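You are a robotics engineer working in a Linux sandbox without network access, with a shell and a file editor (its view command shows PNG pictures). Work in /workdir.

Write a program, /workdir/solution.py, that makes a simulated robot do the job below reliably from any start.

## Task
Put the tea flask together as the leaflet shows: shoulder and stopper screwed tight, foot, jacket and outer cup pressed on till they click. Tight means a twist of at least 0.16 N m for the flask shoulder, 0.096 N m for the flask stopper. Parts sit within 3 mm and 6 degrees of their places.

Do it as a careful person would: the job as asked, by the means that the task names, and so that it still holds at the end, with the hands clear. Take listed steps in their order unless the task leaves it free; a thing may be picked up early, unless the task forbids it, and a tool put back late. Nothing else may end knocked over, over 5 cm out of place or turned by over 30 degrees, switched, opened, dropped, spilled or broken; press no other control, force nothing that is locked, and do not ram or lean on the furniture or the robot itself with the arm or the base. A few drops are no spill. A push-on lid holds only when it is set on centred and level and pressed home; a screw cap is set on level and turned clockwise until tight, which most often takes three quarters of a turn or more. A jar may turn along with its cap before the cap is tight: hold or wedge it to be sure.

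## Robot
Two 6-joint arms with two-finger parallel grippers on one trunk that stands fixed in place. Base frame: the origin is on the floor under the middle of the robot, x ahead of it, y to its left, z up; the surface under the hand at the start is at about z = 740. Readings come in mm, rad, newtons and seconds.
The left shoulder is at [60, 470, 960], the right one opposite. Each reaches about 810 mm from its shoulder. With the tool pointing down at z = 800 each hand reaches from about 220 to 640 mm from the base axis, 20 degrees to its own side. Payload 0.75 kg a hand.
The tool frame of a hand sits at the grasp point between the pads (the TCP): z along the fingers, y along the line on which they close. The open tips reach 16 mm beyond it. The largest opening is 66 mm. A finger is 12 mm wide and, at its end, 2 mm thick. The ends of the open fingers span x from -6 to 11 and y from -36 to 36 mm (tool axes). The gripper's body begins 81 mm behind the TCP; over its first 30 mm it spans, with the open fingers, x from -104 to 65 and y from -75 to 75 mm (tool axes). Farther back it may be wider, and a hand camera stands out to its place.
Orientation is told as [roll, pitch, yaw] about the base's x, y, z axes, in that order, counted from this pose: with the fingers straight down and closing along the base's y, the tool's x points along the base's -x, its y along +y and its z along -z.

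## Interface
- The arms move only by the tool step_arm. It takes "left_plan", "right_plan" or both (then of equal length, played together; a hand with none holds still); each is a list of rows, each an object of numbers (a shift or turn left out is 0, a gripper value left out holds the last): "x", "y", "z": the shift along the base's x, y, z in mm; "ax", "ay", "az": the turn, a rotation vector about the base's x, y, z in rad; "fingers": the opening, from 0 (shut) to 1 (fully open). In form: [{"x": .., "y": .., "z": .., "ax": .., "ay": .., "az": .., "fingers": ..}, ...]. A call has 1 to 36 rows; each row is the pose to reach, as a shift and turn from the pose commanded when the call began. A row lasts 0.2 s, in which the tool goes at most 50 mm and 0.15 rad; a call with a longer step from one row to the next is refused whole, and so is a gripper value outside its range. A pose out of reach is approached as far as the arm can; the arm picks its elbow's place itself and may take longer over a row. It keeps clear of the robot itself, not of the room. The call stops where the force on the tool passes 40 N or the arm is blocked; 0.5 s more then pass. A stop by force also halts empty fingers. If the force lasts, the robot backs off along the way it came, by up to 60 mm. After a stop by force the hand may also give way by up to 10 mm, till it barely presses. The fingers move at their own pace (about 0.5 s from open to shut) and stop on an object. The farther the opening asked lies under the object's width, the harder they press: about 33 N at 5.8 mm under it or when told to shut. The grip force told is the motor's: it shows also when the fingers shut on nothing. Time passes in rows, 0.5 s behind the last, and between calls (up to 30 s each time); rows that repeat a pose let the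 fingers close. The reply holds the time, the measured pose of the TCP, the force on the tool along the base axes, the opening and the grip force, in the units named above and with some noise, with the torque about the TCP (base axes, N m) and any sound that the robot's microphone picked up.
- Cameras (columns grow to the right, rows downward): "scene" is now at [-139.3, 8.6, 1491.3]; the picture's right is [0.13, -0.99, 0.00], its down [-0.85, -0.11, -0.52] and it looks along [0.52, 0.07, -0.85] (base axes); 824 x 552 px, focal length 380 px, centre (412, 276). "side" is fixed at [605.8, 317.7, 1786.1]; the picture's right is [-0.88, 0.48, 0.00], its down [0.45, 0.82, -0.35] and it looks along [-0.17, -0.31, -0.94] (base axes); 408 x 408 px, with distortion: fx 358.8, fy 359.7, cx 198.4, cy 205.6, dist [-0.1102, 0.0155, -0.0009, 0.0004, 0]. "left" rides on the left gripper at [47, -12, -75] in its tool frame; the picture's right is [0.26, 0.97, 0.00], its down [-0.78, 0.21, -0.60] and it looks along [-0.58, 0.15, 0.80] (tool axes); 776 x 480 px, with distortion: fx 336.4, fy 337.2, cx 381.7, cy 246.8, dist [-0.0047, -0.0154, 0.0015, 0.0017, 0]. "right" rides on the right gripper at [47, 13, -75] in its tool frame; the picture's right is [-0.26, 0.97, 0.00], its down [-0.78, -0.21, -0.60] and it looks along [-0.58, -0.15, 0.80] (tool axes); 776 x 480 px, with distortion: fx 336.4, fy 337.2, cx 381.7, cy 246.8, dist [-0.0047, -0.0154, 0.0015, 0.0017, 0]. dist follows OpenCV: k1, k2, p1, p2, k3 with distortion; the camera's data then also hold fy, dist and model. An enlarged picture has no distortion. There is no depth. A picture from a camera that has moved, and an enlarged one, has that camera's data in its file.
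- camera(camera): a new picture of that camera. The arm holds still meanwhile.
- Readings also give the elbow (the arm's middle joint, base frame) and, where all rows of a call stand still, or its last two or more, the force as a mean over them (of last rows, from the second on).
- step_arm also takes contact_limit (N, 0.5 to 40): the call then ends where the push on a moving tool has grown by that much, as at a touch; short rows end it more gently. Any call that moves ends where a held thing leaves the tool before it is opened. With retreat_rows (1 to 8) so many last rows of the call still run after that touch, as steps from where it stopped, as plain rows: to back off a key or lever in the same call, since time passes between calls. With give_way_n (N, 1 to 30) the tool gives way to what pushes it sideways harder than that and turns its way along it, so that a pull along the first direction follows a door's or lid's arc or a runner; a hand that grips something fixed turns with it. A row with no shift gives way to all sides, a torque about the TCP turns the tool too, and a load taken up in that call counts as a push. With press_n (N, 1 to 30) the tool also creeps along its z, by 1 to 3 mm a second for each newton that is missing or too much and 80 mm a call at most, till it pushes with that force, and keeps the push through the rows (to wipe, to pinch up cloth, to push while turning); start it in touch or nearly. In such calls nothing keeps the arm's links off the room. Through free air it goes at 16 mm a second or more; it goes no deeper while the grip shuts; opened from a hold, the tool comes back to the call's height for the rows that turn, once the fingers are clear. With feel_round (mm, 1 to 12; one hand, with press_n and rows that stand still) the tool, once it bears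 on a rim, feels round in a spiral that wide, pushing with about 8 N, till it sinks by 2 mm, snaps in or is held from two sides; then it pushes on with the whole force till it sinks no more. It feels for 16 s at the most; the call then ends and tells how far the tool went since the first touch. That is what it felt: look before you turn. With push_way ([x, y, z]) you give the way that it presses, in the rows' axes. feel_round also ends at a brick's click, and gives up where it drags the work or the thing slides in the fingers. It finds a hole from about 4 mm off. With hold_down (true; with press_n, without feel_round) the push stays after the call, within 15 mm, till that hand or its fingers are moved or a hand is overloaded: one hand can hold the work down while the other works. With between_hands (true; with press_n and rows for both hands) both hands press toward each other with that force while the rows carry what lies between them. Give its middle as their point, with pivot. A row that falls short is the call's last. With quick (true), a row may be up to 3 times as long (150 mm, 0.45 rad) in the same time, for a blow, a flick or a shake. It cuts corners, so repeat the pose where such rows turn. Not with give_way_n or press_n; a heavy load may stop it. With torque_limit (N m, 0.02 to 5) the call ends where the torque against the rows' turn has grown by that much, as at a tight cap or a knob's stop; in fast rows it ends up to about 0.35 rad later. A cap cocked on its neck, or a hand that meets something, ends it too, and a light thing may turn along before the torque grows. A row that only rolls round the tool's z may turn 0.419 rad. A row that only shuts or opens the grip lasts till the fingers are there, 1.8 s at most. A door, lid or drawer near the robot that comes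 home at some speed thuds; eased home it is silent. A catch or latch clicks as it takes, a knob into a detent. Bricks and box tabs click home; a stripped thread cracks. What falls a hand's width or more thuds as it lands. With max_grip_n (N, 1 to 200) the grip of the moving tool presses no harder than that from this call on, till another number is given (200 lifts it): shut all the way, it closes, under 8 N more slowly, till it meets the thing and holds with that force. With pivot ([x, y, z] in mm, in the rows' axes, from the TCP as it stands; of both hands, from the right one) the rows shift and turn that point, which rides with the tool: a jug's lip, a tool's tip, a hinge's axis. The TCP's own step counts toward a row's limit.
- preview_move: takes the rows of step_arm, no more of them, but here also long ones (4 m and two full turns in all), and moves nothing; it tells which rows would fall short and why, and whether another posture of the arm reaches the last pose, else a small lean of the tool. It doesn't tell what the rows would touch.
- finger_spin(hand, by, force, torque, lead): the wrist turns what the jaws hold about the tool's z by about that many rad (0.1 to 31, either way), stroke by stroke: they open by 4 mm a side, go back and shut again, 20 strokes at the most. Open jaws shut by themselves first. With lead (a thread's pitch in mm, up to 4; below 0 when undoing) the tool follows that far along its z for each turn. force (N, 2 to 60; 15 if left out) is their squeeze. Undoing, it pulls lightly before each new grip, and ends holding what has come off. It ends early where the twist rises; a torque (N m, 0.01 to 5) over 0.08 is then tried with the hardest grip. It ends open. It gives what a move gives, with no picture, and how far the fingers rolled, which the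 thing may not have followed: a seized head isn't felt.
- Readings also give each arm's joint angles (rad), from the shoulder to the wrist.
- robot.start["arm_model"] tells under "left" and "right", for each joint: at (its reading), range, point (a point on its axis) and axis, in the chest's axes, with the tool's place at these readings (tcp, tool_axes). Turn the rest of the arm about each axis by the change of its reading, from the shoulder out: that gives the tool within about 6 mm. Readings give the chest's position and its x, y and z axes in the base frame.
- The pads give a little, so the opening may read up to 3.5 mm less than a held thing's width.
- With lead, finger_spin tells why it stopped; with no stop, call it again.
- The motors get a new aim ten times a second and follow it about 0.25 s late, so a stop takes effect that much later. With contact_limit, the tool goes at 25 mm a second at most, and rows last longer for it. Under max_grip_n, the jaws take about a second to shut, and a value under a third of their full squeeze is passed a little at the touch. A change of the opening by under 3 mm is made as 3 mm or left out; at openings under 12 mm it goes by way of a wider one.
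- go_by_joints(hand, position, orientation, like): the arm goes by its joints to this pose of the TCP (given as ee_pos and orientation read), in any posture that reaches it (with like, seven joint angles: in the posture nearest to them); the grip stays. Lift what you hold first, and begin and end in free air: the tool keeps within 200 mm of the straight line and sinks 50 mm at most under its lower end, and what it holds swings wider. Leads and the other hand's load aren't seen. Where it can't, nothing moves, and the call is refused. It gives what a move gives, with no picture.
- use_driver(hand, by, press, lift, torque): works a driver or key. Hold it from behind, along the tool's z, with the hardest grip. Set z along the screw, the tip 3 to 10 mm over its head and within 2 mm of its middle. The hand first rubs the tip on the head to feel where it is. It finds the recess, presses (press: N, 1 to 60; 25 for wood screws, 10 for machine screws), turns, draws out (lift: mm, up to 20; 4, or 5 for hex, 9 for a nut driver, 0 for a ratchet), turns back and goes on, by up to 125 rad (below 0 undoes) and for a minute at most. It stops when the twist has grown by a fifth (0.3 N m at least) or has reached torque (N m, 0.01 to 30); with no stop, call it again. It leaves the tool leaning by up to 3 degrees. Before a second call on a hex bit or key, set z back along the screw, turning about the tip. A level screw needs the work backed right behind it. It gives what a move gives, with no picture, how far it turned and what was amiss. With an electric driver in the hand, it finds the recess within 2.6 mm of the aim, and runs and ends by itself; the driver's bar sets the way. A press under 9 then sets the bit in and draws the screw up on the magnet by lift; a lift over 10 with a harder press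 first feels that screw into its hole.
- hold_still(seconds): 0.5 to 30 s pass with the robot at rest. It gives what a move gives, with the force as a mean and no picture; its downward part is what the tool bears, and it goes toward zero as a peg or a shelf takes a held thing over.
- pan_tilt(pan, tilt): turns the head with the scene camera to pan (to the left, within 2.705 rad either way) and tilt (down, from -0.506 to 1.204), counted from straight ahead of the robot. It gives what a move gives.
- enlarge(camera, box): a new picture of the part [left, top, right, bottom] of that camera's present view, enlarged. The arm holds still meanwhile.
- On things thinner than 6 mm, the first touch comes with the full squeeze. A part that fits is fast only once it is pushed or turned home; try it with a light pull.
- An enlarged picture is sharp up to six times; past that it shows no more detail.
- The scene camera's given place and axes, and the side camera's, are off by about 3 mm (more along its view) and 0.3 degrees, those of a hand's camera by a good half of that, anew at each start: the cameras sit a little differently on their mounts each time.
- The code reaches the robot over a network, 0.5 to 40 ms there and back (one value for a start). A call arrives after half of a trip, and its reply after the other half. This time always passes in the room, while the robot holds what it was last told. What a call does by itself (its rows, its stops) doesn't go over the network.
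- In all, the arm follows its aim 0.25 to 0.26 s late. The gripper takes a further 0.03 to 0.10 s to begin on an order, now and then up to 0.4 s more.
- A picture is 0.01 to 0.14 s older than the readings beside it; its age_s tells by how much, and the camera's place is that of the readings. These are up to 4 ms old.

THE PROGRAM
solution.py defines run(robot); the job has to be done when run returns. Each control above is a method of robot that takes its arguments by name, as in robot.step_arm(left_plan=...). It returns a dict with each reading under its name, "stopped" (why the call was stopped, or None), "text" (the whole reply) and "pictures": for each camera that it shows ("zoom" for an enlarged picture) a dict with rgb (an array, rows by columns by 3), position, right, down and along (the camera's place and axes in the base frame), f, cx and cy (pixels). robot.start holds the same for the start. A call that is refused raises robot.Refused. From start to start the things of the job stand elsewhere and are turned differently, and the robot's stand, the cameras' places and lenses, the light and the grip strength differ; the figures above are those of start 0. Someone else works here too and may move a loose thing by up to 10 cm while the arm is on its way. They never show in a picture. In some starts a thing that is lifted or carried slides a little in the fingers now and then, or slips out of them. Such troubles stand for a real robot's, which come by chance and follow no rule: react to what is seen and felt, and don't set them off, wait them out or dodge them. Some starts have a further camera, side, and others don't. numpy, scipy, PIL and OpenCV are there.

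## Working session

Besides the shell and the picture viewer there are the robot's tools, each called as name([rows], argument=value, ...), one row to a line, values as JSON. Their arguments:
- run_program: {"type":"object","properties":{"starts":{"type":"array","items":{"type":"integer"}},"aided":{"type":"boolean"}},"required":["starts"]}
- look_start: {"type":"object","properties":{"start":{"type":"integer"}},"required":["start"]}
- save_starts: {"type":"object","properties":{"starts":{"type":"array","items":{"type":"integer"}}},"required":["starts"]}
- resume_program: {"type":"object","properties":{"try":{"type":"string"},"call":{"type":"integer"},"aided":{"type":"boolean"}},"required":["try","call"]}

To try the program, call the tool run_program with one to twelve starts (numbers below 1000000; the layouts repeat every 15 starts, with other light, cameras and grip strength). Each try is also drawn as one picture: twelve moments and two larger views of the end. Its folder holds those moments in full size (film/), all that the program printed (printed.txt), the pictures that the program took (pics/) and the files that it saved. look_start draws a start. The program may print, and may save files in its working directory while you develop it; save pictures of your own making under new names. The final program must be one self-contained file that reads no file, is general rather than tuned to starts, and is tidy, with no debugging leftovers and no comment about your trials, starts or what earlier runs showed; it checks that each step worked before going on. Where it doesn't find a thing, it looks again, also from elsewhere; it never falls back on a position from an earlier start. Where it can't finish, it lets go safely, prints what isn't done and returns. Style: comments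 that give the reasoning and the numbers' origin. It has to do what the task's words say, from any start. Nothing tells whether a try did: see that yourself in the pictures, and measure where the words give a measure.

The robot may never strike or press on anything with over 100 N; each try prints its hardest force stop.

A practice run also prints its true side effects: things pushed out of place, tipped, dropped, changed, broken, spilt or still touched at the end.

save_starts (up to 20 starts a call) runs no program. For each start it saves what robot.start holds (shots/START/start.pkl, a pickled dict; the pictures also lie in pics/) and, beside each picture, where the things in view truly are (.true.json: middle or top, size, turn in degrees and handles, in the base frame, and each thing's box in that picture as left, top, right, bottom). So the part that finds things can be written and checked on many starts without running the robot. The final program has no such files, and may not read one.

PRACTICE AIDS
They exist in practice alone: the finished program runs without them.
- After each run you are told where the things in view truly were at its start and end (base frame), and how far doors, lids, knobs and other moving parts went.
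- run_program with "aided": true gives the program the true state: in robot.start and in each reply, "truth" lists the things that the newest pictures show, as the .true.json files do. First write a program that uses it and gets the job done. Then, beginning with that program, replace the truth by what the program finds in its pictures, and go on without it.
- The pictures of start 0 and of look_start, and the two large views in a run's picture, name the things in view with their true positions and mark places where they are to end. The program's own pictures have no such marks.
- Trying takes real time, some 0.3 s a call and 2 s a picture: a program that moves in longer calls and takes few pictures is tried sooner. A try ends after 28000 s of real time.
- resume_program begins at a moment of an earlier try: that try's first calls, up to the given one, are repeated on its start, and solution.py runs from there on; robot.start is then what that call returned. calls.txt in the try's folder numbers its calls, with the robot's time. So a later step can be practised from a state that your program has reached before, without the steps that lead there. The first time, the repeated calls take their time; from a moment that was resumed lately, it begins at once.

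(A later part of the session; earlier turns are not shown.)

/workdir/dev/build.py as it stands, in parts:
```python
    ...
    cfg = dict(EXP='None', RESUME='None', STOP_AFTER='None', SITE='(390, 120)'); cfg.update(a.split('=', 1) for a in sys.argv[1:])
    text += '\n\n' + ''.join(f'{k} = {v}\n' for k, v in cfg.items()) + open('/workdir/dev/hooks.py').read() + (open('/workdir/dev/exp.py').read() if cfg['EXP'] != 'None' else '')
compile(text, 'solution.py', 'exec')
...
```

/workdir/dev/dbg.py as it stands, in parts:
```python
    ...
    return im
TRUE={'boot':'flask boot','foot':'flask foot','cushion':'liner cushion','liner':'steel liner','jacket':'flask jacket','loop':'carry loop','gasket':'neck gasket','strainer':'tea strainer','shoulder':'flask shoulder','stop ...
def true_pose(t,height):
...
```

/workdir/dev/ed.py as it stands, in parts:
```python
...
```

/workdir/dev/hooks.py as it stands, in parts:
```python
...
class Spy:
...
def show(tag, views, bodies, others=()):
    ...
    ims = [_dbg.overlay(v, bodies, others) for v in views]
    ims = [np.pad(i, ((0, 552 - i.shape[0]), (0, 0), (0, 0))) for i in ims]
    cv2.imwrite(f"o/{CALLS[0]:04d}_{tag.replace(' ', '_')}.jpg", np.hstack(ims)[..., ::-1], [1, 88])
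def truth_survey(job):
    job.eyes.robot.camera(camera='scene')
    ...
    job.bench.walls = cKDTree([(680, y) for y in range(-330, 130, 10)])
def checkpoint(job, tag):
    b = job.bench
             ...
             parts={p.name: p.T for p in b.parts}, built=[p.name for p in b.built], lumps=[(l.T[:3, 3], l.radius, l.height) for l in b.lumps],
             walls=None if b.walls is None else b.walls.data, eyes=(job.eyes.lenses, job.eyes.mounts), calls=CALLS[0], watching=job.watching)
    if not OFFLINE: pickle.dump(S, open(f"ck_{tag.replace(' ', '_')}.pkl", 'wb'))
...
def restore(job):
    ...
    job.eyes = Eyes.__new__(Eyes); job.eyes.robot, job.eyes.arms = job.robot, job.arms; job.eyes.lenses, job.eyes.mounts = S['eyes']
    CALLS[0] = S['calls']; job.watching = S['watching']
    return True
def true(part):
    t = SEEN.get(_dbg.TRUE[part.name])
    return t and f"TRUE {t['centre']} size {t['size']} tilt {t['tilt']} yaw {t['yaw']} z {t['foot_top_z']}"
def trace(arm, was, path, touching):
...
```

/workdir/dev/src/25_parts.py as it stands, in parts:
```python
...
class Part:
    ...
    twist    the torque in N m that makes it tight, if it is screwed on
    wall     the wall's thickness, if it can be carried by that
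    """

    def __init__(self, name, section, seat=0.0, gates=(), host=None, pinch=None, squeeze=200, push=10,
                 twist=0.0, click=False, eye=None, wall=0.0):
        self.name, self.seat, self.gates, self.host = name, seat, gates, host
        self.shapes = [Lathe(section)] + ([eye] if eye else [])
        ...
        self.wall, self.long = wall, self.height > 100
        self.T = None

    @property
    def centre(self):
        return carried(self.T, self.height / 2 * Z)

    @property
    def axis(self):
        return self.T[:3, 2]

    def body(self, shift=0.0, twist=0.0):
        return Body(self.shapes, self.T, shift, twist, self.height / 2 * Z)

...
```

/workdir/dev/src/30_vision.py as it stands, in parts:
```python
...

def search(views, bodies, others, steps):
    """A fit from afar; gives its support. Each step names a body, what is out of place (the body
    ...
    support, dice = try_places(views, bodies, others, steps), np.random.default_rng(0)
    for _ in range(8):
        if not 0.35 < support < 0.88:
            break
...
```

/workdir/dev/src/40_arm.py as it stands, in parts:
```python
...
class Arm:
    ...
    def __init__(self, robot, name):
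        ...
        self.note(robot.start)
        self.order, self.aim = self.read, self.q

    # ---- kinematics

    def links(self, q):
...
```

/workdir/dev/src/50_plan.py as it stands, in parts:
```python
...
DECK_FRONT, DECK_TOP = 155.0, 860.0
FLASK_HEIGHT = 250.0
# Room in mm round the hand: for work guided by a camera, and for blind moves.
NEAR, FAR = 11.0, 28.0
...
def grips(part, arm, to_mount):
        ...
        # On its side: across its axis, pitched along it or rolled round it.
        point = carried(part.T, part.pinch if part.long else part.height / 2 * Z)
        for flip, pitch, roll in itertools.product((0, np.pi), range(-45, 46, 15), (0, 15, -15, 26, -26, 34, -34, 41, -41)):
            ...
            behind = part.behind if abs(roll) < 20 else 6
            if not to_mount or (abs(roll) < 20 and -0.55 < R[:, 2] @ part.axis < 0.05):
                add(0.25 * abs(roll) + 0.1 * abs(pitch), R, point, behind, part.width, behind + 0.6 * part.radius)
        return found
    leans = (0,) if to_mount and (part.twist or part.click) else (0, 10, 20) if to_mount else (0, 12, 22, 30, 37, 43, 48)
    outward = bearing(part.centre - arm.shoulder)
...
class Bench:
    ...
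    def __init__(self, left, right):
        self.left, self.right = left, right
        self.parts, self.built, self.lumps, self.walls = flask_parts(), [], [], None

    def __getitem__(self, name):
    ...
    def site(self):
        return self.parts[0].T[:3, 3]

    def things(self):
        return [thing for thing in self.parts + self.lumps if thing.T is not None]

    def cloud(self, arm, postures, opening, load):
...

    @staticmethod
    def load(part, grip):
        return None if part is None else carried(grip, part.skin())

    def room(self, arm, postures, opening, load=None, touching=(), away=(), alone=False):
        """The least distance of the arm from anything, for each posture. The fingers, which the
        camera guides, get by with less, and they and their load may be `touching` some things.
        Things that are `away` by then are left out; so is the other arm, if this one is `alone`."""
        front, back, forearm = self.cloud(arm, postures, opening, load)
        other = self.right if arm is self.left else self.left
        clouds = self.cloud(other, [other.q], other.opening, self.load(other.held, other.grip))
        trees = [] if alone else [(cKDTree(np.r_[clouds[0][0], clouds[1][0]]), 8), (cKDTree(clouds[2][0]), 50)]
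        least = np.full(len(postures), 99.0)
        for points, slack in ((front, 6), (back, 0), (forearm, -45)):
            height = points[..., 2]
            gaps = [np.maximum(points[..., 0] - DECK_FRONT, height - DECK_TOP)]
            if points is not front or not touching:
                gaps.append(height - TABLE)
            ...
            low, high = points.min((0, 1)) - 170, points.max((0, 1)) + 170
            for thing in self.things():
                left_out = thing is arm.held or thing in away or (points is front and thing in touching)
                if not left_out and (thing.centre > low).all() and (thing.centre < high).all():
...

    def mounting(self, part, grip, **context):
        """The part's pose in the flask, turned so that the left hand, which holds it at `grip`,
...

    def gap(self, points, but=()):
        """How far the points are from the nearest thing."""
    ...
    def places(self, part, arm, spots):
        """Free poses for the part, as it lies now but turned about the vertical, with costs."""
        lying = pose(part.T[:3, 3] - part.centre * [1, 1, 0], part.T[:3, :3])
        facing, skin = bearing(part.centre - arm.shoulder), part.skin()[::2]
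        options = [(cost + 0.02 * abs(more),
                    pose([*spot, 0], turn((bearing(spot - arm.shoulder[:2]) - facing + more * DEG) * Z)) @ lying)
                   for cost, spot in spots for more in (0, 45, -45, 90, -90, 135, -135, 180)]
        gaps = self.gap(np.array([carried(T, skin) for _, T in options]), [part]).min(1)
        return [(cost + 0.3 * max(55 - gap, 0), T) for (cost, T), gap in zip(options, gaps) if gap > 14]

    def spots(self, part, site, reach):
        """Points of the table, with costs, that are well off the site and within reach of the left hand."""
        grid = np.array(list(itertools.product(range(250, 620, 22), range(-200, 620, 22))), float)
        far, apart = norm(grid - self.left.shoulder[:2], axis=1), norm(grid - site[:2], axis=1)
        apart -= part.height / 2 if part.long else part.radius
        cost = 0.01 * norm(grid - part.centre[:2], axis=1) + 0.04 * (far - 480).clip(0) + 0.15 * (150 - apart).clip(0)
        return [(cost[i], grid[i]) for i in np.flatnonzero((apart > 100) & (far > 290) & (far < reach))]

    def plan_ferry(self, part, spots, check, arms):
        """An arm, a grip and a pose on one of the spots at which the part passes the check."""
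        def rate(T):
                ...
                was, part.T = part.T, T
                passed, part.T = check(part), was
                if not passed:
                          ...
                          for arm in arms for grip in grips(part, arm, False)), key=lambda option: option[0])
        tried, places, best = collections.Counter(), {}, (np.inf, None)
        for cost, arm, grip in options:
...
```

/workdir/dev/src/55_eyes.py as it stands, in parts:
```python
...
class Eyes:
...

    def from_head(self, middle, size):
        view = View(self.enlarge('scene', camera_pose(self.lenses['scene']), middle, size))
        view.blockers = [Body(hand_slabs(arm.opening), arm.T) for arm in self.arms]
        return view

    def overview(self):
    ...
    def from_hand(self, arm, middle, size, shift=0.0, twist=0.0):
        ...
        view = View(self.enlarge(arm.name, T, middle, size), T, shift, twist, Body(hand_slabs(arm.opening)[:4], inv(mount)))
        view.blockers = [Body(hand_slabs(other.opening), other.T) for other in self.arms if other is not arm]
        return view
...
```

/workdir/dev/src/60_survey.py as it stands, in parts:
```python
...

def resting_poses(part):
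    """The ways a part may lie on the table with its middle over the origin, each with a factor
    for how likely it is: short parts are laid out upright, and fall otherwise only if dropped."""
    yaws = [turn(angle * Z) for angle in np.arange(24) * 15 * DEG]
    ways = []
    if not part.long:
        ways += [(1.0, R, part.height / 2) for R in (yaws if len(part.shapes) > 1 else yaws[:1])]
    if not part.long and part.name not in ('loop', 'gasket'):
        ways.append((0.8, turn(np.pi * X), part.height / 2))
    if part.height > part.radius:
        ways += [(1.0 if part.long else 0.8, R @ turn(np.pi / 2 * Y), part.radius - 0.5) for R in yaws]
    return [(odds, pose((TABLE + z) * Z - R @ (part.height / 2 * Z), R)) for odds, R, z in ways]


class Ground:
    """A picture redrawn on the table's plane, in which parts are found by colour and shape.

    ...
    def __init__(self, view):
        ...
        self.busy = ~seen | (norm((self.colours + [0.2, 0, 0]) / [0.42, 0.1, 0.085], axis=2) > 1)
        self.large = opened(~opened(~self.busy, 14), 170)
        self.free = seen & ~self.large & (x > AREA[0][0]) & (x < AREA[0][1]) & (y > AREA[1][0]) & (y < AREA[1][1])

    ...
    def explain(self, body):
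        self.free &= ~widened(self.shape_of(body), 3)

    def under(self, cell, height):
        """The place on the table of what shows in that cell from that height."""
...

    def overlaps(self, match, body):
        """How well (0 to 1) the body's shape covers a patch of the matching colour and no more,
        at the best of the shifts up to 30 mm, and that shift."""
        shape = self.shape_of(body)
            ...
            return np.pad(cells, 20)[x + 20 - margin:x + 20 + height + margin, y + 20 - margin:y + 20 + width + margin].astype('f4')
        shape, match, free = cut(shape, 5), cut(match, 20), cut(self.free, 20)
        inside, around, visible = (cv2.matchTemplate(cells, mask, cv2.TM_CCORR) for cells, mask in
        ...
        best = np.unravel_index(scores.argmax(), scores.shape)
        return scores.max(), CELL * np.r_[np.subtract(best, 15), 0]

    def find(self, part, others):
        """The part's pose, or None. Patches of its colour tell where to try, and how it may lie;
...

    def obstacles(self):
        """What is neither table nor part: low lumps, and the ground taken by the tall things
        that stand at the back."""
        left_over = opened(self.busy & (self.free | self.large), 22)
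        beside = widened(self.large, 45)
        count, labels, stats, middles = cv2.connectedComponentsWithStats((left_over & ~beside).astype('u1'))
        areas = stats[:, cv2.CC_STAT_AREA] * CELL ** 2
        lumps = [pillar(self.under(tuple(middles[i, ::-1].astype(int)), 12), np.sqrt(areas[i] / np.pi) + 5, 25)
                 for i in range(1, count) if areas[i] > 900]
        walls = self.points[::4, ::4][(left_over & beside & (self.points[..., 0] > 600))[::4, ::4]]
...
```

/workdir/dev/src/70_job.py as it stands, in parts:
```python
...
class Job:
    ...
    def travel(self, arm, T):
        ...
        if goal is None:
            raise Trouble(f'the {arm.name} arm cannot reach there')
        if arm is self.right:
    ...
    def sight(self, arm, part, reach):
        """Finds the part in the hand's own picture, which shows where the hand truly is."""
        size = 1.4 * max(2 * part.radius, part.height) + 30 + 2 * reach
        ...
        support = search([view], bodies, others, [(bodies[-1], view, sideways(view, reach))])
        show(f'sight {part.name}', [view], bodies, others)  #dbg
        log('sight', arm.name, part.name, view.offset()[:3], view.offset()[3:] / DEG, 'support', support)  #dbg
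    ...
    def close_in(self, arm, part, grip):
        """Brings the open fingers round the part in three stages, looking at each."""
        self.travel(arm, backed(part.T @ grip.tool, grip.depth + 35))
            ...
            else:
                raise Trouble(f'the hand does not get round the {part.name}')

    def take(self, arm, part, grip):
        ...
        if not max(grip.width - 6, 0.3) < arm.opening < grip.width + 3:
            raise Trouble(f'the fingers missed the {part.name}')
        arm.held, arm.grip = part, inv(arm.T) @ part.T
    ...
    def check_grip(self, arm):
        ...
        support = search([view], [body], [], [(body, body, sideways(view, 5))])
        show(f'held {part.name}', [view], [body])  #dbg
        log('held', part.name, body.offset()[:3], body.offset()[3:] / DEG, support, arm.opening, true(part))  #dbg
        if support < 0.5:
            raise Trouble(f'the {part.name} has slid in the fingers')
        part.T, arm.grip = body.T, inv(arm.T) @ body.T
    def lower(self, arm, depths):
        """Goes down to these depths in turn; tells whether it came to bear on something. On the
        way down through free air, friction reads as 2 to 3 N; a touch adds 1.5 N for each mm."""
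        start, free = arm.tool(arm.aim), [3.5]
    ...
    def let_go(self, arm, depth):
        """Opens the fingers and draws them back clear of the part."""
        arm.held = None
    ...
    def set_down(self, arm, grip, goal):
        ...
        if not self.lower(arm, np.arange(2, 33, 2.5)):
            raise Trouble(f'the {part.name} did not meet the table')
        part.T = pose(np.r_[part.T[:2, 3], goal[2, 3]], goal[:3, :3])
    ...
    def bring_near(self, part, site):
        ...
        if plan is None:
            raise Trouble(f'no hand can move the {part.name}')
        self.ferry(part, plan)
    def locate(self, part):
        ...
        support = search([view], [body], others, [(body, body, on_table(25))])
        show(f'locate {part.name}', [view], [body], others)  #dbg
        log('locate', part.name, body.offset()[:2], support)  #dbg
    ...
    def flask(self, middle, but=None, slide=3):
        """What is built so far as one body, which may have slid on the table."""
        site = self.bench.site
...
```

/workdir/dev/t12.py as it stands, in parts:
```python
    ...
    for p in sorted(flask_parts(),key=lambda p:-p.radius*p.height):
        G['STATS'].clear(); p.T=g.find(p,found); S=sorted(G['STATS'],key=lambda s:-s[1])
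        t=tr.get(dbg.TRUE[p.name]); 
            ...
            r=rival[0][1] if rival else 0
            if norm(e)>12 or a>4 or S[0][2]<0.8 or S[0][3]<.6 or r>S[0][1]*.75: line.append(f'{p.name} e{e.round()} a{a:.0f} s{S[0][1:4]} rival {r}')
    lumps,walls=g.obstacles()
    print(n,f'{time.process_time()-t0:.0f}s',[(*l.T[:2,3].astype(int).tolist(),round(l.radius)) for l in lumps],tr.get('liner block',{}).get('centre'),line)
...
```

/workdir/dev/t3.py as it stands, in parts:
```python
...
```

View /workdir/pics/a.png

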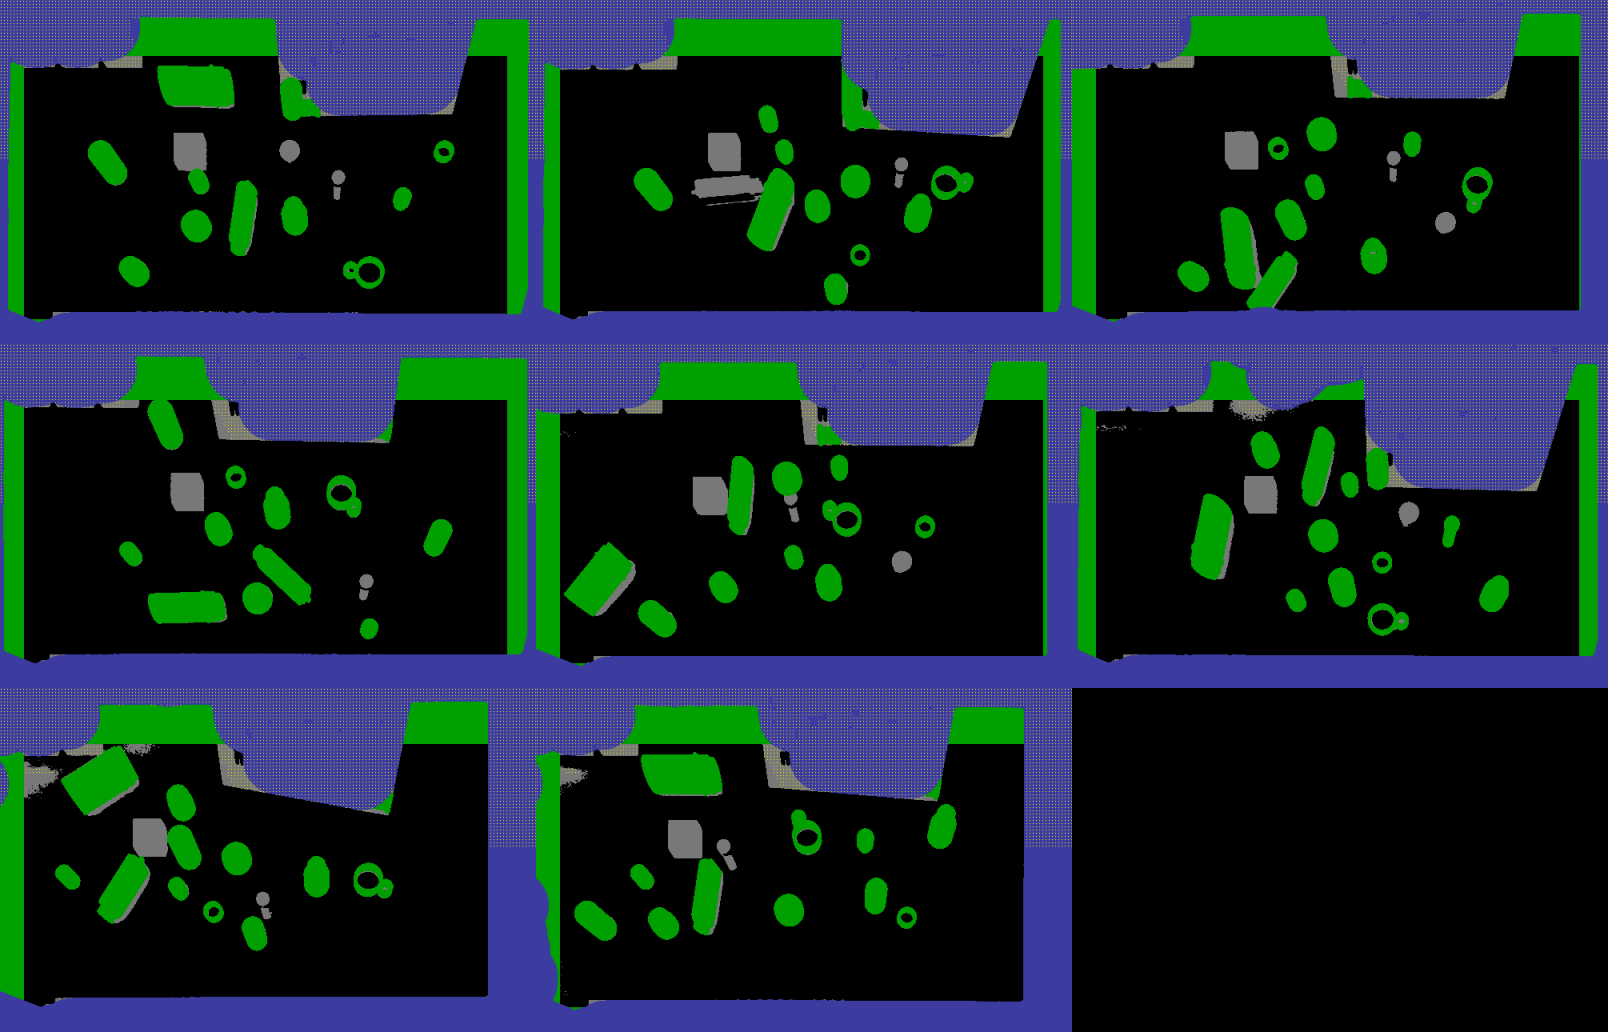

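```bash
cd /workdir/dev && python3 - <<'E'
s=open('src/60_survey.py').read()
a=s.index('def resting_poses'); b=s.index('class Ground')
s=s[:a]+'''def resting_poses(part):
    """The kinds of pose in which a part may rest with its middle over the origin, each kind with
    its odds: short parts are laid out upright, and lie otherwise only after a fall."""
    def poses(turns, height):
        return [pose((TABLE + height) * Z - R @ (part.height / 2 * Z), R) for R in turns]
    yaws, kinds = spin(Z, np.arange(24) * 15 * DEG), []
    if not part.long:
        kinds.append((1.0, poses(yaws if len(part.shapes) > 1 else yaws[:1], part.height / 2)))
    if not part.long and part.name not in ('loop', 'gasket'):
        kinds.append((0.8, poses([turn(np.pi * X)], part.height / 2)))
    if part.height > part.radius:
        kinds.append((1.0 if part.long else 0.8, poses(yaws @ turn(np.pi / 2 * Y), part.radius - 0.5)))
    return kinds


'''+s[b:]
a=s.index('    def find(self'); b=s.index('    def obstacles')
s=s[:a]+'''    def guesses(self, part, match):
        """Rough poses, with their odds, in which the part would cover patches of its colour."""
        width = 0.5 * np.sqrt(part.radius * max(part.radius, part.height))
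        patches, middle = cv2.GaussianBlur(match.astype('f4'), (0, 0), width / CELL), part.height / 2 * Z
        for _ in range(5):
            cell = np.unravel_index(patches.argmax(), patches.shape)
            if patches[cell] < 0.1:
                break
            patches[norm(self.points - self.points[cell], axis=2) < max(2 * part.radius, part.height)] = 0
            for odds, poses in resting_poses(part):
                place = self.under(cell, carried(poses[0], middle)[2] - TABLE)
                tries = [(*self.overlaps(match, Body(part.shapes, shifted(T, place), middle=middle)), T) for T in poses]
                for overlap, shift, T in sorted(tries, key=lambda one: -one[0])[:4 if odds == 1 else 2]:
                    if overlap > 0.35:
                        yield odds, shifted(T, place + shift)

    def find(self, part, others):
        """The part's pose, or None. Colour tells where to try, and its edges decide."""
        spread = [0.7, 0.09, 0.12] + 0.22 * norm(COLOURS[part.name][1:]) * (Y + Z)
        match = (norm((self.colours - COLOURS[part.name]) / spread, axis=2) < 1) & self.busy & self.free
        best, found = 0, None
        for odds, T in self.guesses(part, match):
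            lying = abs(T[2, 2]) < 0.7
            body = Body(part.shapes, T, (10, 10, 0.7 * lying), (0.02 * lying, 0.02 * lying, 0.15), part.height / 2 * Z)
            search([self.view], [body], others, [(body, body, on_table(22))], shakes=0)
            (support, count), overlap = self.view.support(body, others), self.overlaps(match, body, 1)[0]
            # A pose that explains more edges counts for more.
            score = odds * overlap * (support - 0.55) * np.sqrt(count)
            STATS.append((part.name, round(float(score), 2), round(float(support), 2), round(float(overlap), 2), body.centre.round(), body.T[:3, 2].round(2)))  #dbg
            if support > 0.66 and overlap > 0.35 and score > best:
                best, found = score, body.T
        return found

'''+s[b:]
open('src/60_survey.py','w').write(s)
from ed import sub
f='src/60_survey.py'
sub(f,"    def overlaps(self, match, body):","    def overlaps(self, match, body, reach=15):")
sub(f,"at the best of the shifts up to 30 mm, and that shift.","at the best of the shifts up to so many cells, and that shift.")
sub(f,"cut(shape, 5), cut(match, 20), cut(self.free, 20)","cut(shape, 5), cut(match, 5 + reach), cut(self.free, 5 + reach)")
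sub(f,"np.subtract(best, 15)","np.subtract(best, reach)")
sub(f,"        self.large = opened(~opened(~self.busy, 14), 170)\n","""        labels = cv2.connectedComponents(opened(~self.busy, 14).astype('u1'))[1]
        solid = labels != np.bincount(labels[inside & (labels > 0)]).argmax()
        # A wide disc cuts corners, and a narrow one puts them back.
        self.large = opened(solid, 50) & widened(opened(solid, 170), 40)
        self.known = np.zeros_like(seen)
""")
sub(f,"        self.free &= ~widened(self.shape_of(body), 3)\n","        self.known |= widened(self.shape_of(body), 3)\n        self.free &= ~self.known\n")
sub(f,"""        left_over = opened(self.busy & (self.free | self.large), 22)
        beside = widened(self.large, 45)
""","""        left_over = opened((self.busy | self.large) & ~self.known, 22)
        beside = widened(self.large, 15)
""")
sub(f,"(left_over & ~beside)","(left_over & self.free & ~beside)")
sub(f,"if areas[i] > 900]","if areas[i] > 1200]")
f='src/30_vision.py'
sub(f,"def search(views, bodies, others, steps):","def search(views, bodies, others, steps, shakes=8):")
sub(f,"for _ in range(8):\n        if not 0.35","for _ in range(shakes):\n        if not 0.35")
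sub('t12.py',"im[~g.free&~g.large]","im[g.known]")
E
python3 t12.py | cut -c1-600
```

```text
1 9s [(448, 210, 50), (608, 338, 53)] [610.0, 340.0, 752.0] ['liner NONE (-0.11, 0.53, 0.42)', 'outer cup e[-1.00 -2.00 -0.00] a0 s(3.06, 0.96, 0.9) rival 2.46', 'inner cup e[-4.00 -2.00 -0.00] a0 s(1.36, 0.88, 0.51) rival 0.98', 'strainer e[-5.00 -2.00 -0.00] a0 s(1.41, 0.88, 0.49) rival 0.88', 'boot e[-3.00 -1.00  0.00] a0 s(3.44, 0.93, 0.95) rival 2.83']
2 6s [(606, 340, 54)] None ['outer cup e[-2.00  1.00 -0.00] a0 s(2.79, 0.93, 0.89) rival 2.12', 'strainer e[-4.00  3.00 -0.00] a0 s(1.46, 0.89, 0.51) rival 0.98', 'boot e[-4.00  4.00  0.00] a0 s(3.25, 0.93, 0.95) rival 2.61']
3 7s [(610, 388, 54)] [610.0, 390.0, 752.0] ['jacket e[-1.00 -3.00 -0.00] a88 s(3.84, 0.91, 0.77) rival 0.94', 'liner e[ 1.00 -2.00 -1.00] a1 s(2.14, 0.79, 0.73) rival 0.45', 'inner cup e[ 2.00 -1.00 -0.00] a0 s(1.64, 0.9, 0.58) rival 1.05', 'strainer e[ 2.00 -1.00 -0.00] a0 s(1.17, 0.83, 0.51) rival 0.9', 'boot e[ 1.00 -2.00  0.00] a0 s(3.27, 0.96, 0.95) rival 2.48']
4 7s [(616, 344, 54)] [610.0, 340.0, 752.0] ['outer cup e[ 9.00  6.00 -0.00] a0 s(2.52, 0.96, 0.81) rival 2.08', 'strainer e[ 4.00  1.00 -0.00] a0 s(1.49, 0.85, 0.57) rival 0.54', 'boot e[ 4.00  3.00  0.00] a180 s(2.8, 1.0, 0.95) rival 2.45']
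5 8s [(606, 376, 55)] None ['outer cup e[ -2.00 -10.00  -0.00] a0 s(2.76, 0.88, 0.86) rival 2.21', 'inner cup e[-3.00 -9.00 -0.00] a0 s(1.85, 0.91, 0.57) rival 1.25', 'strainer e[-3.00 -9.00  0.00] a0 s(1.23, 0.85, 0.46) rival 0.81', 'boot e[ -4.00 -11.00   0.00] a0 s(2.74, 0.87, 0.95) rival 2.58']
6 8s [(610, 340, 53)] None ['inner cup e[-2.00  1.00 -0.00] a0 s(1.64, 0.92, 0.55) rival 1.09', 'strainer e[-3.00  1.00 -0.00] a0 s(1.36, 0.82, 0.57) rival 0.79', 'boot e[-1.00  1.00  0.00] a0 s(3.62, 0.95, 0.97) rival 2.82']
8 8s [(612, 437, 55)] [610.0, 440.0, 752.0] ['inner cup e[ 4.00 -2.00 -0.00] a0 s(1.95, 0.93, 0.59) rival 1.37', 'strainer e[ 5.00 -2.00 -0.00] a0 s(1.31, 0.81, 0.56) rival 0.72', 'boot e[ 3.00 -2.00  0.00] a0 s(3.62, 0.95, 0.96) rival 2.75']
10 8s [(608, 437, 55)] [610.0, 440.0, 752.0] ['liner e[-2.00 -4.00 -1.00] a3 s(1.78, 0.75, 0.75) rival 0.78', 'inner cup e[-4.00 -1.00 -0.00] a0 s(1.68, 0.9, 0.58) rival 1.26', 'strainer e[-2.00 -1.00 -0.00] a0 s(1.98, 0.95, 0.58) rival 1.27', 'boot e[-2.00 -1.00 -0.00] a180 s(2.76, 0.99, 0.96) rival 2.62']
```

```bash
cd /workdir/dev && python3 - <<'E'
from ed import sub
f='src/60_survey.py'
sub(f,"on_table(22))], shakes=0)","on_table(8 if lying else 22))])")
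sub(f,"def guesses(self, part, match):","def guesses(self, part, match, kinds):")
sub(f,"for odds, poses in resting_poses(part):","for odds, poses in kinds:")
sub(f,'''    def find(self, part, others):
        """The part's pose, or None. Colour tells where to try, and its edges decide."""''','''    def find(self, part, others, fallen):
        """The part's pose, or None. Colour tells where to try, and its edges decide."""''')
sub(f,"self.guesses(part, match):","self.guesses(part, match, resting_poses(part)[:3 if fallen else 1]):")
sub(f,"(support - 0.55) * np.sqrt(count)","(support - 0.55) * count")
sub(f,"if overlap > 0.35:","if overlap > 0.3:")
sub(f,"and overlap > 0.35 and","and overlap > 0.3 and")
f='src/30_vision.py'
sub(f,"def search(views, bodies, others, steps, shakes=8):","def search(views, bodies, others, steps):")
sub(f,"range(shakes)","range(8)")
sub('t12.py',"g.find(p,found)","g.find(p,found,FALLEN)")
sub('t12.py',"ims=[];","FALLEN=os.environ.get('F'); ims=[];")
sub('t12.py',"or S[0][3]<.6 or r>S[0][1]*.75","or S[0][3]<.45 or r>S[0][1]*.8")
E
python3 t12.py | cut -c1-400 & F=1 python3 t12.py | cut -c1-400 > /tmp/f.txt; wait; cat /tmp/f.txt
```

```text
1 7s [(448, 210, 50), (608, 338, 53)] [610.0, 340.0, 752.0] ['liner NONE (-1.97, 0.52, 0.43)']
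2 6s [(606, 340, 54)] None []
3 6s [(610, 388, 54)] [610.0, 390.0, 752.0] ['jacket e[-1.00 -3.00 -0.00] a88 s(53.49, 0.91, 0.77) rival 21.93', 'liner e[ 1.00 -2.00 -1.00] a1 s(25.08, 0.79, 0.73) rival 9.89']
4 6s [(616, 344, 54)] [610.0, 340.0, 752.0] []
5 8s [(606, 376, 55)] None []
6 6s [(610, 340, 53)] None []
8 7s [(612, 437, 55)] [610.0, 440.0, 752.0] []
10 5s [(608, 437, 55)] [610.0, 440.0, 752.0] []
1 17s [(448, 210, 50), (608, 338, 53)] [610.0, 340.0, 752.0] ['liner NONE (-1.97, 0.52, 0.43)', 'outer cup e[-1.00 -2.00 -0.00] a0 s(25.61, 0.96, 0.9) rival 23.46', 'inner cup e[-4.00 -2.00 -0.00] a0 s(10.99, 0.88, 0.51) rival 8.96']
2 14s [(606, 340, 54)] None ['outer cup e[-2.00  1.00 -0.00] a0 s(22.82, 0.93, 0.89) rival 19.74']
3 14s [(610, 388, 54)] [610.0, 390.0, 752.0] ['jacket e[-1.00 -3.00 -0.00] a88 s(53.49, 0.91, 0.77) rival 21.93', 'liner e[ 1.00 -2.00 -1.00] a1 s(25.08, 0.79, 0.73) rival 9.89', 'outer cup e[ 1.00 -1.00 -0.00] a0 s(24.53, 0.95, 0.88) rival 19.64']
4 12s [(616, 344, 54)] [610.0, 340.0, 752.0] ['outer cup e[ 9.00  5.00 -0.00] a0 s(19.14, 0.96, 0.81) rival 17.91']
5 19s [(606, 376, 55)] None ['outer cup e[ -2.00 -10.00  -0.00] a0 s(26.34, 0.88, 0.86) rival 22.35']
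6 17s [(610, 340, 53)] None []
8 17s [(612, 437, 55)] [610.0, 440.0, 752.0] ['outer cup e[ 3.00 -2.00 -0.00] a0 s(24.0, 0.93, 0.86) rival 19.63']
10 13s [(608, 437, 55)] [610.0, 440.0, 752.0] ['outer cup e[-0.00 -0.00 -0.00] a0 s(27.29, 0.98, 0.88) rival 23.07', 'inner cup e[-4.00 -1.00 -0.00] a0 s(13.77, 0.9, 0.58) rival 11.69']
```

```bash
cd /workdir/dev && cat > t13.py <<'E'
from sv import *
from mont import mont
ims=[]
for n,v,tr in overviews():
    if n not in('1','3','10'): continue
    g=Ground(v); p=flask_parts()[3]
    spread = [0.7, 0.09, 0.12] + 0.22 * norm(COLOURS[p.name][1:]) * (Y + Z)
    match = (norm((g.colours - COLOURS[p.name]) / spread, axis=2) < 1) & g.busy & g.free
    p.T=dbg.true_pose(tr['steel liner'],p.height); c=p.centre
    for o,T in g.guesses(p,match,resting_poses(p)):
        b=Body(p.shapes,T,(10,10,.7),(.02,.02,.15),85*Z)
        if norm(b.centre-c)<60: print(n,(b.centre-c).round(),round(angle_between(T[:3,2],p.axis)/DEG),g.overlaps(match,b,1)[0].round(2),round(search([v],[b],[],[(b,b,on_table(8))]),2),(b.centre-c).round(),round(angle_between(b.T[:3,2],p.axis)/DEG))
    b=p.body((10,10,.7),(.02,.02,.15)); print(search([v],[b],[],[(b,b,on_table(8))]))
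    u,w=v.project(c)[0].astype(int); ims.append(dbg.overlay(v,[b])[w-130:w+130,u-130:u+130])
    i,j=int((c[0]-140)/2),int((c[1]+520)/2); ims.append(cv2.resize((np.dstack([match,g.busy,g.busy])*200).astype('u1')[max(i-65,0):i+65,j-65:j+65][::-1,::-1],None,fx=2,fy=2))
mont(ims,6,'a',1)
E
python3 t13.py
```

```text
1 [ 34.00 -23.00  -1.00] 22 0.38 0.26 [ 34.00 -16.00  -1.00] 15
1 [ 34.00 -23.00  -1.00] 158 0.36 0.24 [ 25.00 -19.00  -1.00] 161
1 [-16.00 -23.00  -1.00] 157 0.34 0.3 [-16.00 -17.00  -1.00] 161
1 [ 34.00 -23.00  -1.00] 37 0.31 0.2 [ 38.00 -34.00  -1.00] 40
0.9708444394762998
3 [  6.00 -12.00  -1.00] 176 0.72 0.65 [  9.00 -12.00  -1.00] 178
3 [ 2.00 -2.00 -1.00] 4 0.73 0.79 [ 1.00 -2.00 -1.00] 1
3 [ 10.00 -14.00  -1.00] 161 0.59 0.3 [-1.00 -9.00 -1.00] 164
3 [12.00 -8.00 -1.00] 169 0.58 0.63 [ 14.00 -12.00  -1.00] 173
0.7862849472414349
10 [-3.00  3.00 -1.00] 7 0.73 0.96 [-2.00 -1.00 -1.00] 1
10 [-13.00   7.00  -1.00] 173 0.71 0.76 [-0.00 -2.00 -1.00] 179
10 [-15.00   3.00  -1.00] 172 0.68 0.72 [-7.00 -1.00 -1.00] 180
10 [-3.00  3.00 -1.00] 8 0.68 0.96 [-2.00 -1.00 -1.00] 1
0.9560490863986684
```

View /workdir/pics/a.png

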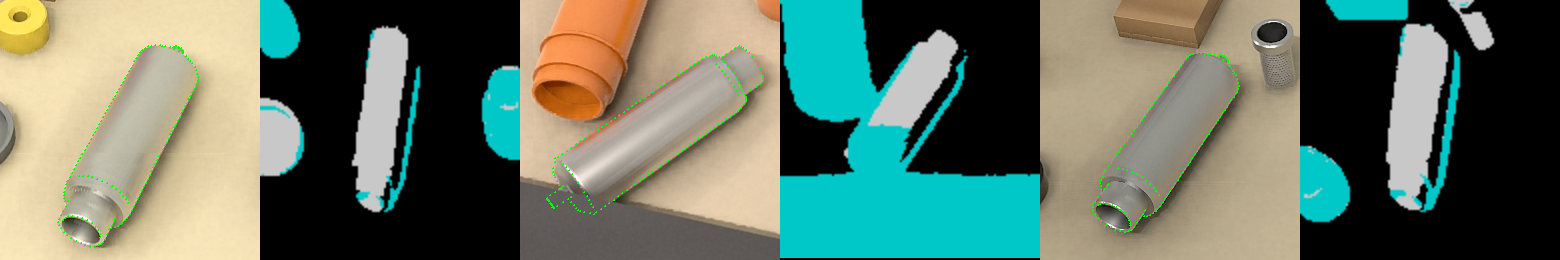

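```bash
cd /workdir/dev && python3 - <<'E'
from ed import sub
f='src/60_survey.py'
sub(f,"for _ in range(5):\n            cell","for _ in range(8):\n            cell")
sub(f,"< max(2 * part.radius, part.height)] = 0","< 2.2 * part.radius] = 0")
sub(f,"                    if overlap > 0.3:\n                        yield odds, shifted(T, place + shift)\n","                    found.append((overlap, odds, shifted(T, place + shift)))\n        found.sort(key=lambda one: -one[0])\n        return [(odds, T) for overlap, odds, T in found[:12] if overlap > 0.3]\n")
sub(f,"part.height / 2 * Z\n        for _ in range(8)","part.height / 2 * Z\n        found = []\n        for _ in range(8)")
E
python3 t12.py | cut -c1-400
```

```text
1 9s [(608, 338, 53)] [610.0, 340.0, 752.0] []
2 10s [(606, 340, 54)] None []
3 10s [(610, 388, 54)] [610.0, 390.0, 752.0] ['jacket e[-1.00 -3.00 -0.00] a88 s(53.49, 0.91, 0.77) rival 21.93', 'liner e[ 1.00 -2.00 -1.00] a1 s(25.35, 0.79, 0.73) rival 10.65']
4 10s [(616, 344, 54)] [610.0, 340.0, 752.0] []
5 11s [(606, 376, 55)] None []
6 9s [(610, 340, 53)] None []
8 11s [(612, 437, 55)] [610.0, 440.0, 752.0] []
10 9s [(608, 437, 55)] [610.0, 440.0, 752.0] []
```

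```bash
cd /workdir/runs && for d in 022_* 023*; do echo $d $(stat -c %y $d/solution.py $d/start.pkl $d/replies.pkl $d/film.png | cut -c12-19); done; cat 022_start1/calls.txt | wc -l; cd ../dev; python3 ov.py 023 0.7 2 72 75
```

```text
022_start1 21:29:49 21:29:49 21:30:07 00:00:00
022_start10 21:29:23 21:29:24 21:29:44 00:00:00
022_start2 21:29:23 21:29:24 21:29:45 00:00:00
022_start3 21:29:48 21:29:49 21:30:07 00:00:00
022_start4 21:29:48 21:29:49 21:30:06 00:00:00
022_start5 21:29:44 21:29:45 21:30:05 00:00:00
022_start6 21:29:23 21:29:24 21:29:48 00:00:00
022_start8 21:29:17 21:29:18 21:29:37 00:00:00
023_start0 21:37:45 21:37:45 21:39:46 00:00:00
19
```

View /workdir/pics/a.png

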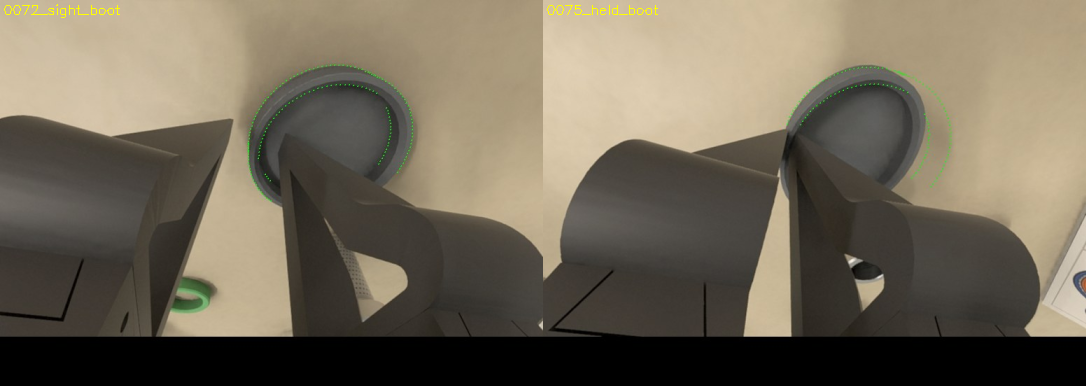

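```bash
cd /workdir/dev && python3 - <<'E'
from off import *
R=replies('023'); last=None
for n,(name,kw,r) in R.items():
    for t in r.get('truth',[]):
        if t['name']=='flask foot' and t['centre']!=last: last=t['centre']; print(n,name,last,r.get('left_ee_pos'),r.get('t'))
    if n in (57,58,76,77,89,90,91,93,94): print('   ',n,name,r.get('left_ee_pos'),r.get('t'),[t['name'] for t in r.get('truth',[])][:12] if n>90 else '')
E
grep -h "truly, at the end\|not where" /workdir/runs/0*/printed.txt | head
```

```text
1 go_by_joints [537.0, 203.0, 755.0] [340.6, 640.4, 1021.3] 2.3
    57 step_arm [520.7, 229.6, 845.2] 64.5 
58 step_arm [496.0, 285.0, 755.0] [509.2, 86.1, 801.7] 68.8
    58 step_arm [509.2, 86.1, 801.7] 68.8 
    76 step_arm [364.9, 147.2, 810.9] 93.0 
    77 step_arm [364.6, 146.9, 783.9] 95.0 
    89 step_arm [364.2, 147.3, 764.2] 112.8 
    90 step_arm [364.1, 145.8, 791.8] 114.7 
    91 step_arm [363.0, 146.4, 841.4] 116.5 ['flask boot', 'liner cushion', 'steel liner', 'carry loop', 'neck gasket', 'tea strainer', 'inner cup', 'flask foot', 'flask jacket', 'flask shoulder', 'flask stopper', 'outer cup']
    93 step_arm [531.8, 215.5, 821.3] 123.2 ['flask boot', 'liner cushion', 'steel liner', 'carry loop', 'neck gasket', 'tea strainer', 'inner cup', 'flask foot', 'flask jacket', 'flask shoulder', 'flask stopper', 'outer cup']
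    94 step_arm [531.8, 215.5, 821.4] 126.0 ['flask boot', 'liner cushion', 'steel liner', 'carry loop', 'neck gasket', 'tea strainer', 'inner cup', 'flask foot', 'flask jacket', 'flask shoulder', 'flask stopper', 'outer cup']
    raise Trouble(f'the {part.name} is not where it was')
<run_path>.Trouble: the loop is not where it was
    raise Trouble(f'the {part.name} is not where it was')
<run_path>.Trouble: the loop is not where it was
    raise Trouble(f'the {part.name} is not where it was')
<run_path>.Trouble: the foot is not where it was
```

```bash
cd /workdir/dev && git init -q . 2>/dev/null; git add -A >/dev/null 2>&1; git commit -qm "before recovery" 2>&1 | tail -1; rm src/70_job.py
cat > src/70_handle.py <<'E'
# ---------------------------------------------------------------- handling

# Resting there, the arms leave the scene camera a free view of the table.
REST = {'left': pose((340, 640, 1020), DOWN), 'right': pose((320, -540, 1020), DOWN)}
TABLE_MIDDLE = np.array([500.0, 150.0, TABLE])


class Handler:
    """Finds parts, takes them and sets them down."""

    def __init__(self, robot):
        self.robot = robot
        self.left, self.right = self.arms = Arm(robot, 'left'), Arm(robot, 'right')
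        self.bench = Bench(self.left, self.right)
        self.watching = None
        if restore(self): return  #dbg
        for arm in self.arms:
            arm.settle(arm.posture(REST[arm.name]))
            arm.fingers(OPEN)
        self.eyes = Eyes(robot, self.arms)
        for arm in self.arms:
            self.eyes.calibrate(arm)

    # ---- moving about

    def travel(self, arm, T):
        goal = arm.posture(T)
        if goal is None:
            raise Trouble(f'the {arm.name} arm cannot reach there')
        if arm is self.right:
            self.watching = None
        route = self.bench.route(arm, goal)
        arm.forget()
        arm.swing(route)

    def resting(self, arm):
        return norm(arm.T[:3, 3] - REST[arm.name][:3, 3]) < 40

    def rest(self, arm):
        if not self.resting(arm):
            self.travel(arm, REST[arm.name])

    # ---- finding

    def neighbours(self, point, but=()):
        return [thing.body() for thing in self.bench.things()
                if thing not in but and norm((thing.centre - point)[:2]) < 170]

    def flask(self, middle, but=None, slide=3):
        """What is built so far as one body, which may have slid on the table."""
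        site = self.bench.site
        shapes = [shape.moved(carried(part.T, shape.at) - shape.at - site)
                  for part in self.bench.built if part is not but for shape in part.shapes]
        return Body(shapes, pose(site), (slide, slide, 0), 0, middle - site)

    def find_flask(self, view):
        bench = self.bench
        for reach in (20, 120):
            flask = self.flask(bench.built[-1].centre / 2 + bench.site / 2, slide=reach)
            support = search([view], [flask], [], [(flask, flask, on_table(reach))])
            log('flask', flask.offset()[:2], support)  #dbg
            if support > 0.6:
                bench.slide_flask(flask.offset()[:3])
                return flask
        raise Trouble('the flask is not to be seen standing')

    def survey(self):
        """Finds everything anew, large parts first, with the arms out of the way."""
        bench = self.bench
        for arm in self.arms:
            self.rest(arm)
        ground, found = Ground(self.eyes.overview()), []
        keep_overview(ground.view)  #dbg
        if len(bench.built) > 1:
            found.append(self.find_flask(ground.view))
            ground.explain(found[0])
        for part in sorted(bench.parts[len(bench.built) * len(found):], key=lambda part: -part.radius * part.height):
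            was = part.T  #dbg
            T = ground.find(part, found, part.fallen)
            if T is None and not part.fallen:
                T = ground.find(part, found, True)
            # What stood where the flask now hides it is taken to be there still.
            if T is not None or (part not in bench.built and not ground.hides(part)):
                part.T = T
            if T is not None:
                part.fallen = not part.long and part.axis[2] < 0.7
                found.append(part.body())
                ground.explain(found[-1])
            if was is None or part.T is None or norm(was - part.T) > 4: log('found', part.name, None if part.T is None else (part.centre, part.axis), true(part))  #dbg
        lumps, walls = ground.obstacles()
        bench.lumps = lumps + [lump for lump in bench.lumps if ground.hides(lump)]
        bench.walls = bench.walls or walls
        show('survey', [ground.view], found + [lump.body() for lump in bench.lumps])  #dbg

    def glance(self):
        """Someone may have moved any part: if one that is in view is missing, all are looked for."""
        view, bodies = self.eyes.from_head(TABLE_MIDDLE, 850), [thing.body() for thing in self.bench.things()]
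        for part in self.bench.loose():
            body, others = part.body((1.5, 1.5, 0)), [body for body in bodies if body.shapes is not part.shapes]
            fit([view], [body], others, (2, 1.4, 1))
            support, count = view.support(body, others)
            if support < 0.5: log('glance', part.name, support, count)  #dbg
            if count > 14 and support < 0.3:
                return self.survey()

    def locate(self, part):
        """Looks for a part where it has been set down, which is blind work and may be 25 mm off."""
        view = self.eyes.from_head(part.centre, 280)
        body, others = part.body((15, 15, 0), (0, 0, 0.1)), self.neighbours(part.centre, [part])
        support = search([view], [body], others, [(body, body, on_table(35))])
        show(f'locate {part.name}', [view], [body], others)  #dbg
        log('locate', part.name, body.offset()[:2], support, true(part))  #dbg
        if support > 0.75:
            part.T = body.T
        else:
            self.survey()

    def seek(self, part):
        """Looks with the hands' cameras where the scene camera does not see: behind the flask,
        along the robot's deck and in the far corners."""
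        bench = self.bench
        for target in [bench.site[:2] + (170, 30)] * bool(bench.built) + [(260, 200), (260, -150), (620, 450), (620, -220)]:
            arm, target = self.left if target[1] > 50 else self.right, np.r_[target, TABLE]
            outward = bearing(target - arm.shoulder)
            options = [(abs(aside), pose(target + 320 * Z - 210 * level(outward + aside), tool_axes(outward + aside)))
                       for aside in (0, 0.5, -0.5, 1, -1)]
            T = cheapest(options, lambda T: bench.rate(arm, [T], OPEN))[0]
            if T is not None:
                self.travel(arm, T)
                ground, others = Ground(self.eyes.from_hand(arm, target, 2000)), [thing.body() for thing in bench.things()]
                for body in others:
                    ground.explain(body)
                part.T = ground.find(part, others, True)
                show(f'seek {part.name}', [ground.view], [] if part.T is None else [part.body()])  #dbg
                self.rest(arm)
                if part.T is not None:
                    return
        raise Trouble(f'the {part.name} is nowhere to be seen')

    # ---- taking and setting down

    def sight(self, arm, part, reach):
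        """Finds the part in the hand's own picture, which shows where the hand truly is."""
        size = 1.4 * max(2 * part.radius, part.height) + 30 + 2 * reach
        view = self.eyes.from_hand(arm, part.centre, size, reach / 3, reach / 8 * DEG)
        bodies, others = [part.body()], self.neighbours(part.centre, [part, *self.bench.built])
        if self.bench.built:
            (bodies if self.bench.on_flask(part) else others).append(self.flask(part.centre, but=part, slide=0))
        support = search([view], bodies, others, [(bodies[-1], view, sideways(view, reach))])
        show(f'sight {part.name}', [view], bodies, others)  #dbg
        log('sight', arm.name, part.name, view.offset()[:3], view.offset()[3:] / DEG, 'support', support)  #dbg
        if support < 0.6:
            raise Trouble(f'the {part.name} is not where it was')
        self.eyes.learn(arm, view)

    def close_in(self, arm, part, grip):
        """Brings the open fingers round the part in three stages, looking at each."""
        self.travel(arm, backed(part.T @ grip.tool, grip.depth + 35))
        arm.fingers(opening_for(grip.width))
        self.sight(arm, part, 28)
        for back, tolerance in ((grip.depth + 35, 7.0), (grip.depth + 6, 1.8), (0, 1.1)):
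            for attempt in range(6):
                goal = backed(part.T @ grip.tool, back)
                miss = carried(inv(goal), carried(arm.T, TIP)) - TIP
                tilt = angle_between(arm.T[:3, 2], goal[:3, 2])
                log('  miss', back, miss, tilt / DEG)  #dbg
                if np.abs(miss * [1, 1, 0.8]).max() < tolerance * (1 + attempt / 5) and tilt < tolerance * DEG:
                    break
                arm.home_in(goal, TIP, tolerance)
                self.sight(arm, part, 8)
            else:
                raise Trouble(f'the hand does not get round the {part.name}')

    def grasp(self, arm, part, grip):
        self.close_in(arm, part, grip)
        arm.fingers(0, part.squeeze)
        log('gripped', part.name, arm.opening, grip.width)  #dbg
        # The pads give, so the opening reads up to 3.5 mm too little.
        if not max(grip.width - 6, 0.3) < arm.opening < grip.width + 3:
            raise Trouble(f'the fingers missed the {part.name}')
        arm.held, arm.grip, part.taken = part, inv(arm.T) @ part.T, grip

    def take(self, arm, part, grip):
        self.rest(self.right if arm is self.left else self.left)
        self.grasp(arm, part, grip)
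        part.source = part.T
        arm.slide(shifted(arm.T, 40 * Z))
        self.check_grip(arm)

    def check_grip(self, arm):
        """Measures how the part lies in the fingers. The soft boot goes oval there and fits poorly."""
        part = arm.held
        view = self.eyes.from_hand(arm, part.centre, 1.4 * max(2 * part.radius, part.height) + 40)
        for reach in (5, 15):
            body = part.body(0.4 * reach, 0.6 * reach * DEG)
            support = search([view], [body], [], [(body, body, sideways(view, reach))])
            show(f'held {part.name}', [view], [body])  #dbg
            log('held', part.name, body.offset()[:3], body.offset()[3:] / DEG, support, arm.opening, true(part))  #dbg
            if support > 0.3 and part.name == 'boot':
                return
            if support > 0.6:
                part.T, arm.grip = body.T, inv(arm.T) @ body.T
                return
        raise Trouble(f'the {part.name} has slid in the fingers')

    def lower(self, arm, depths):
        """Goes down to these depths in turn; tells whether it came to bear on something. On the
        way down through free air, friction reads as 2 to 3 N; a touch adds 1.5 N for each mm."""
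        start, free = arm.tool(arm.aim), [3.5]
        for depth in depths:
            arm.slide(shifted(start, -depth * Z), touching=True, free_yaw=True)
            log('  lower', depth, arm.T[:3, 3] - start[:3, 3] + depth * Z, arm.force)  #dbg
            if arm.force[2] > np.median(free) + 3.2 or arm.T[2, 3] - start[2, 3] + depth > 5:
                arm.bear(shifted(start, (arm.T[2, 3] - start[2, 3]) * Z), 0)
                return True
            free.append(arm.force[2])
        return False

    def let_go(self, arm, depth):
        """Opens the fingers and draws them back clear of the part."""
        arm.held = None
        arm.fingers(opening_for(arm.opening))
        arm.slide(backed(arm.T, depth + 25))

    def set_down(self, arm, goal):
        part = arm.held
        self.travel(arm, shifted(goal, 40 * Z) @ inv(arm.grip))
        arm.slide(shifted(goal, 14 * Z) @ inv(arm.grip))
        if not self.lower(arm, np.arange(2, 42, 2.5)):
            raise Trouble(f'the {part.name} did not meet the table')
        part.T = pose(np.r_[part.T[:2, 3], goal[2, 3]], goal[:3, :3])
        self.let_go(arm, part.taken.depth)
        arm.slide(shifted(arm.T, 50 * Z), pace=20)

    def ferry(self, part, plan):
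        arm, grip, goal = plan
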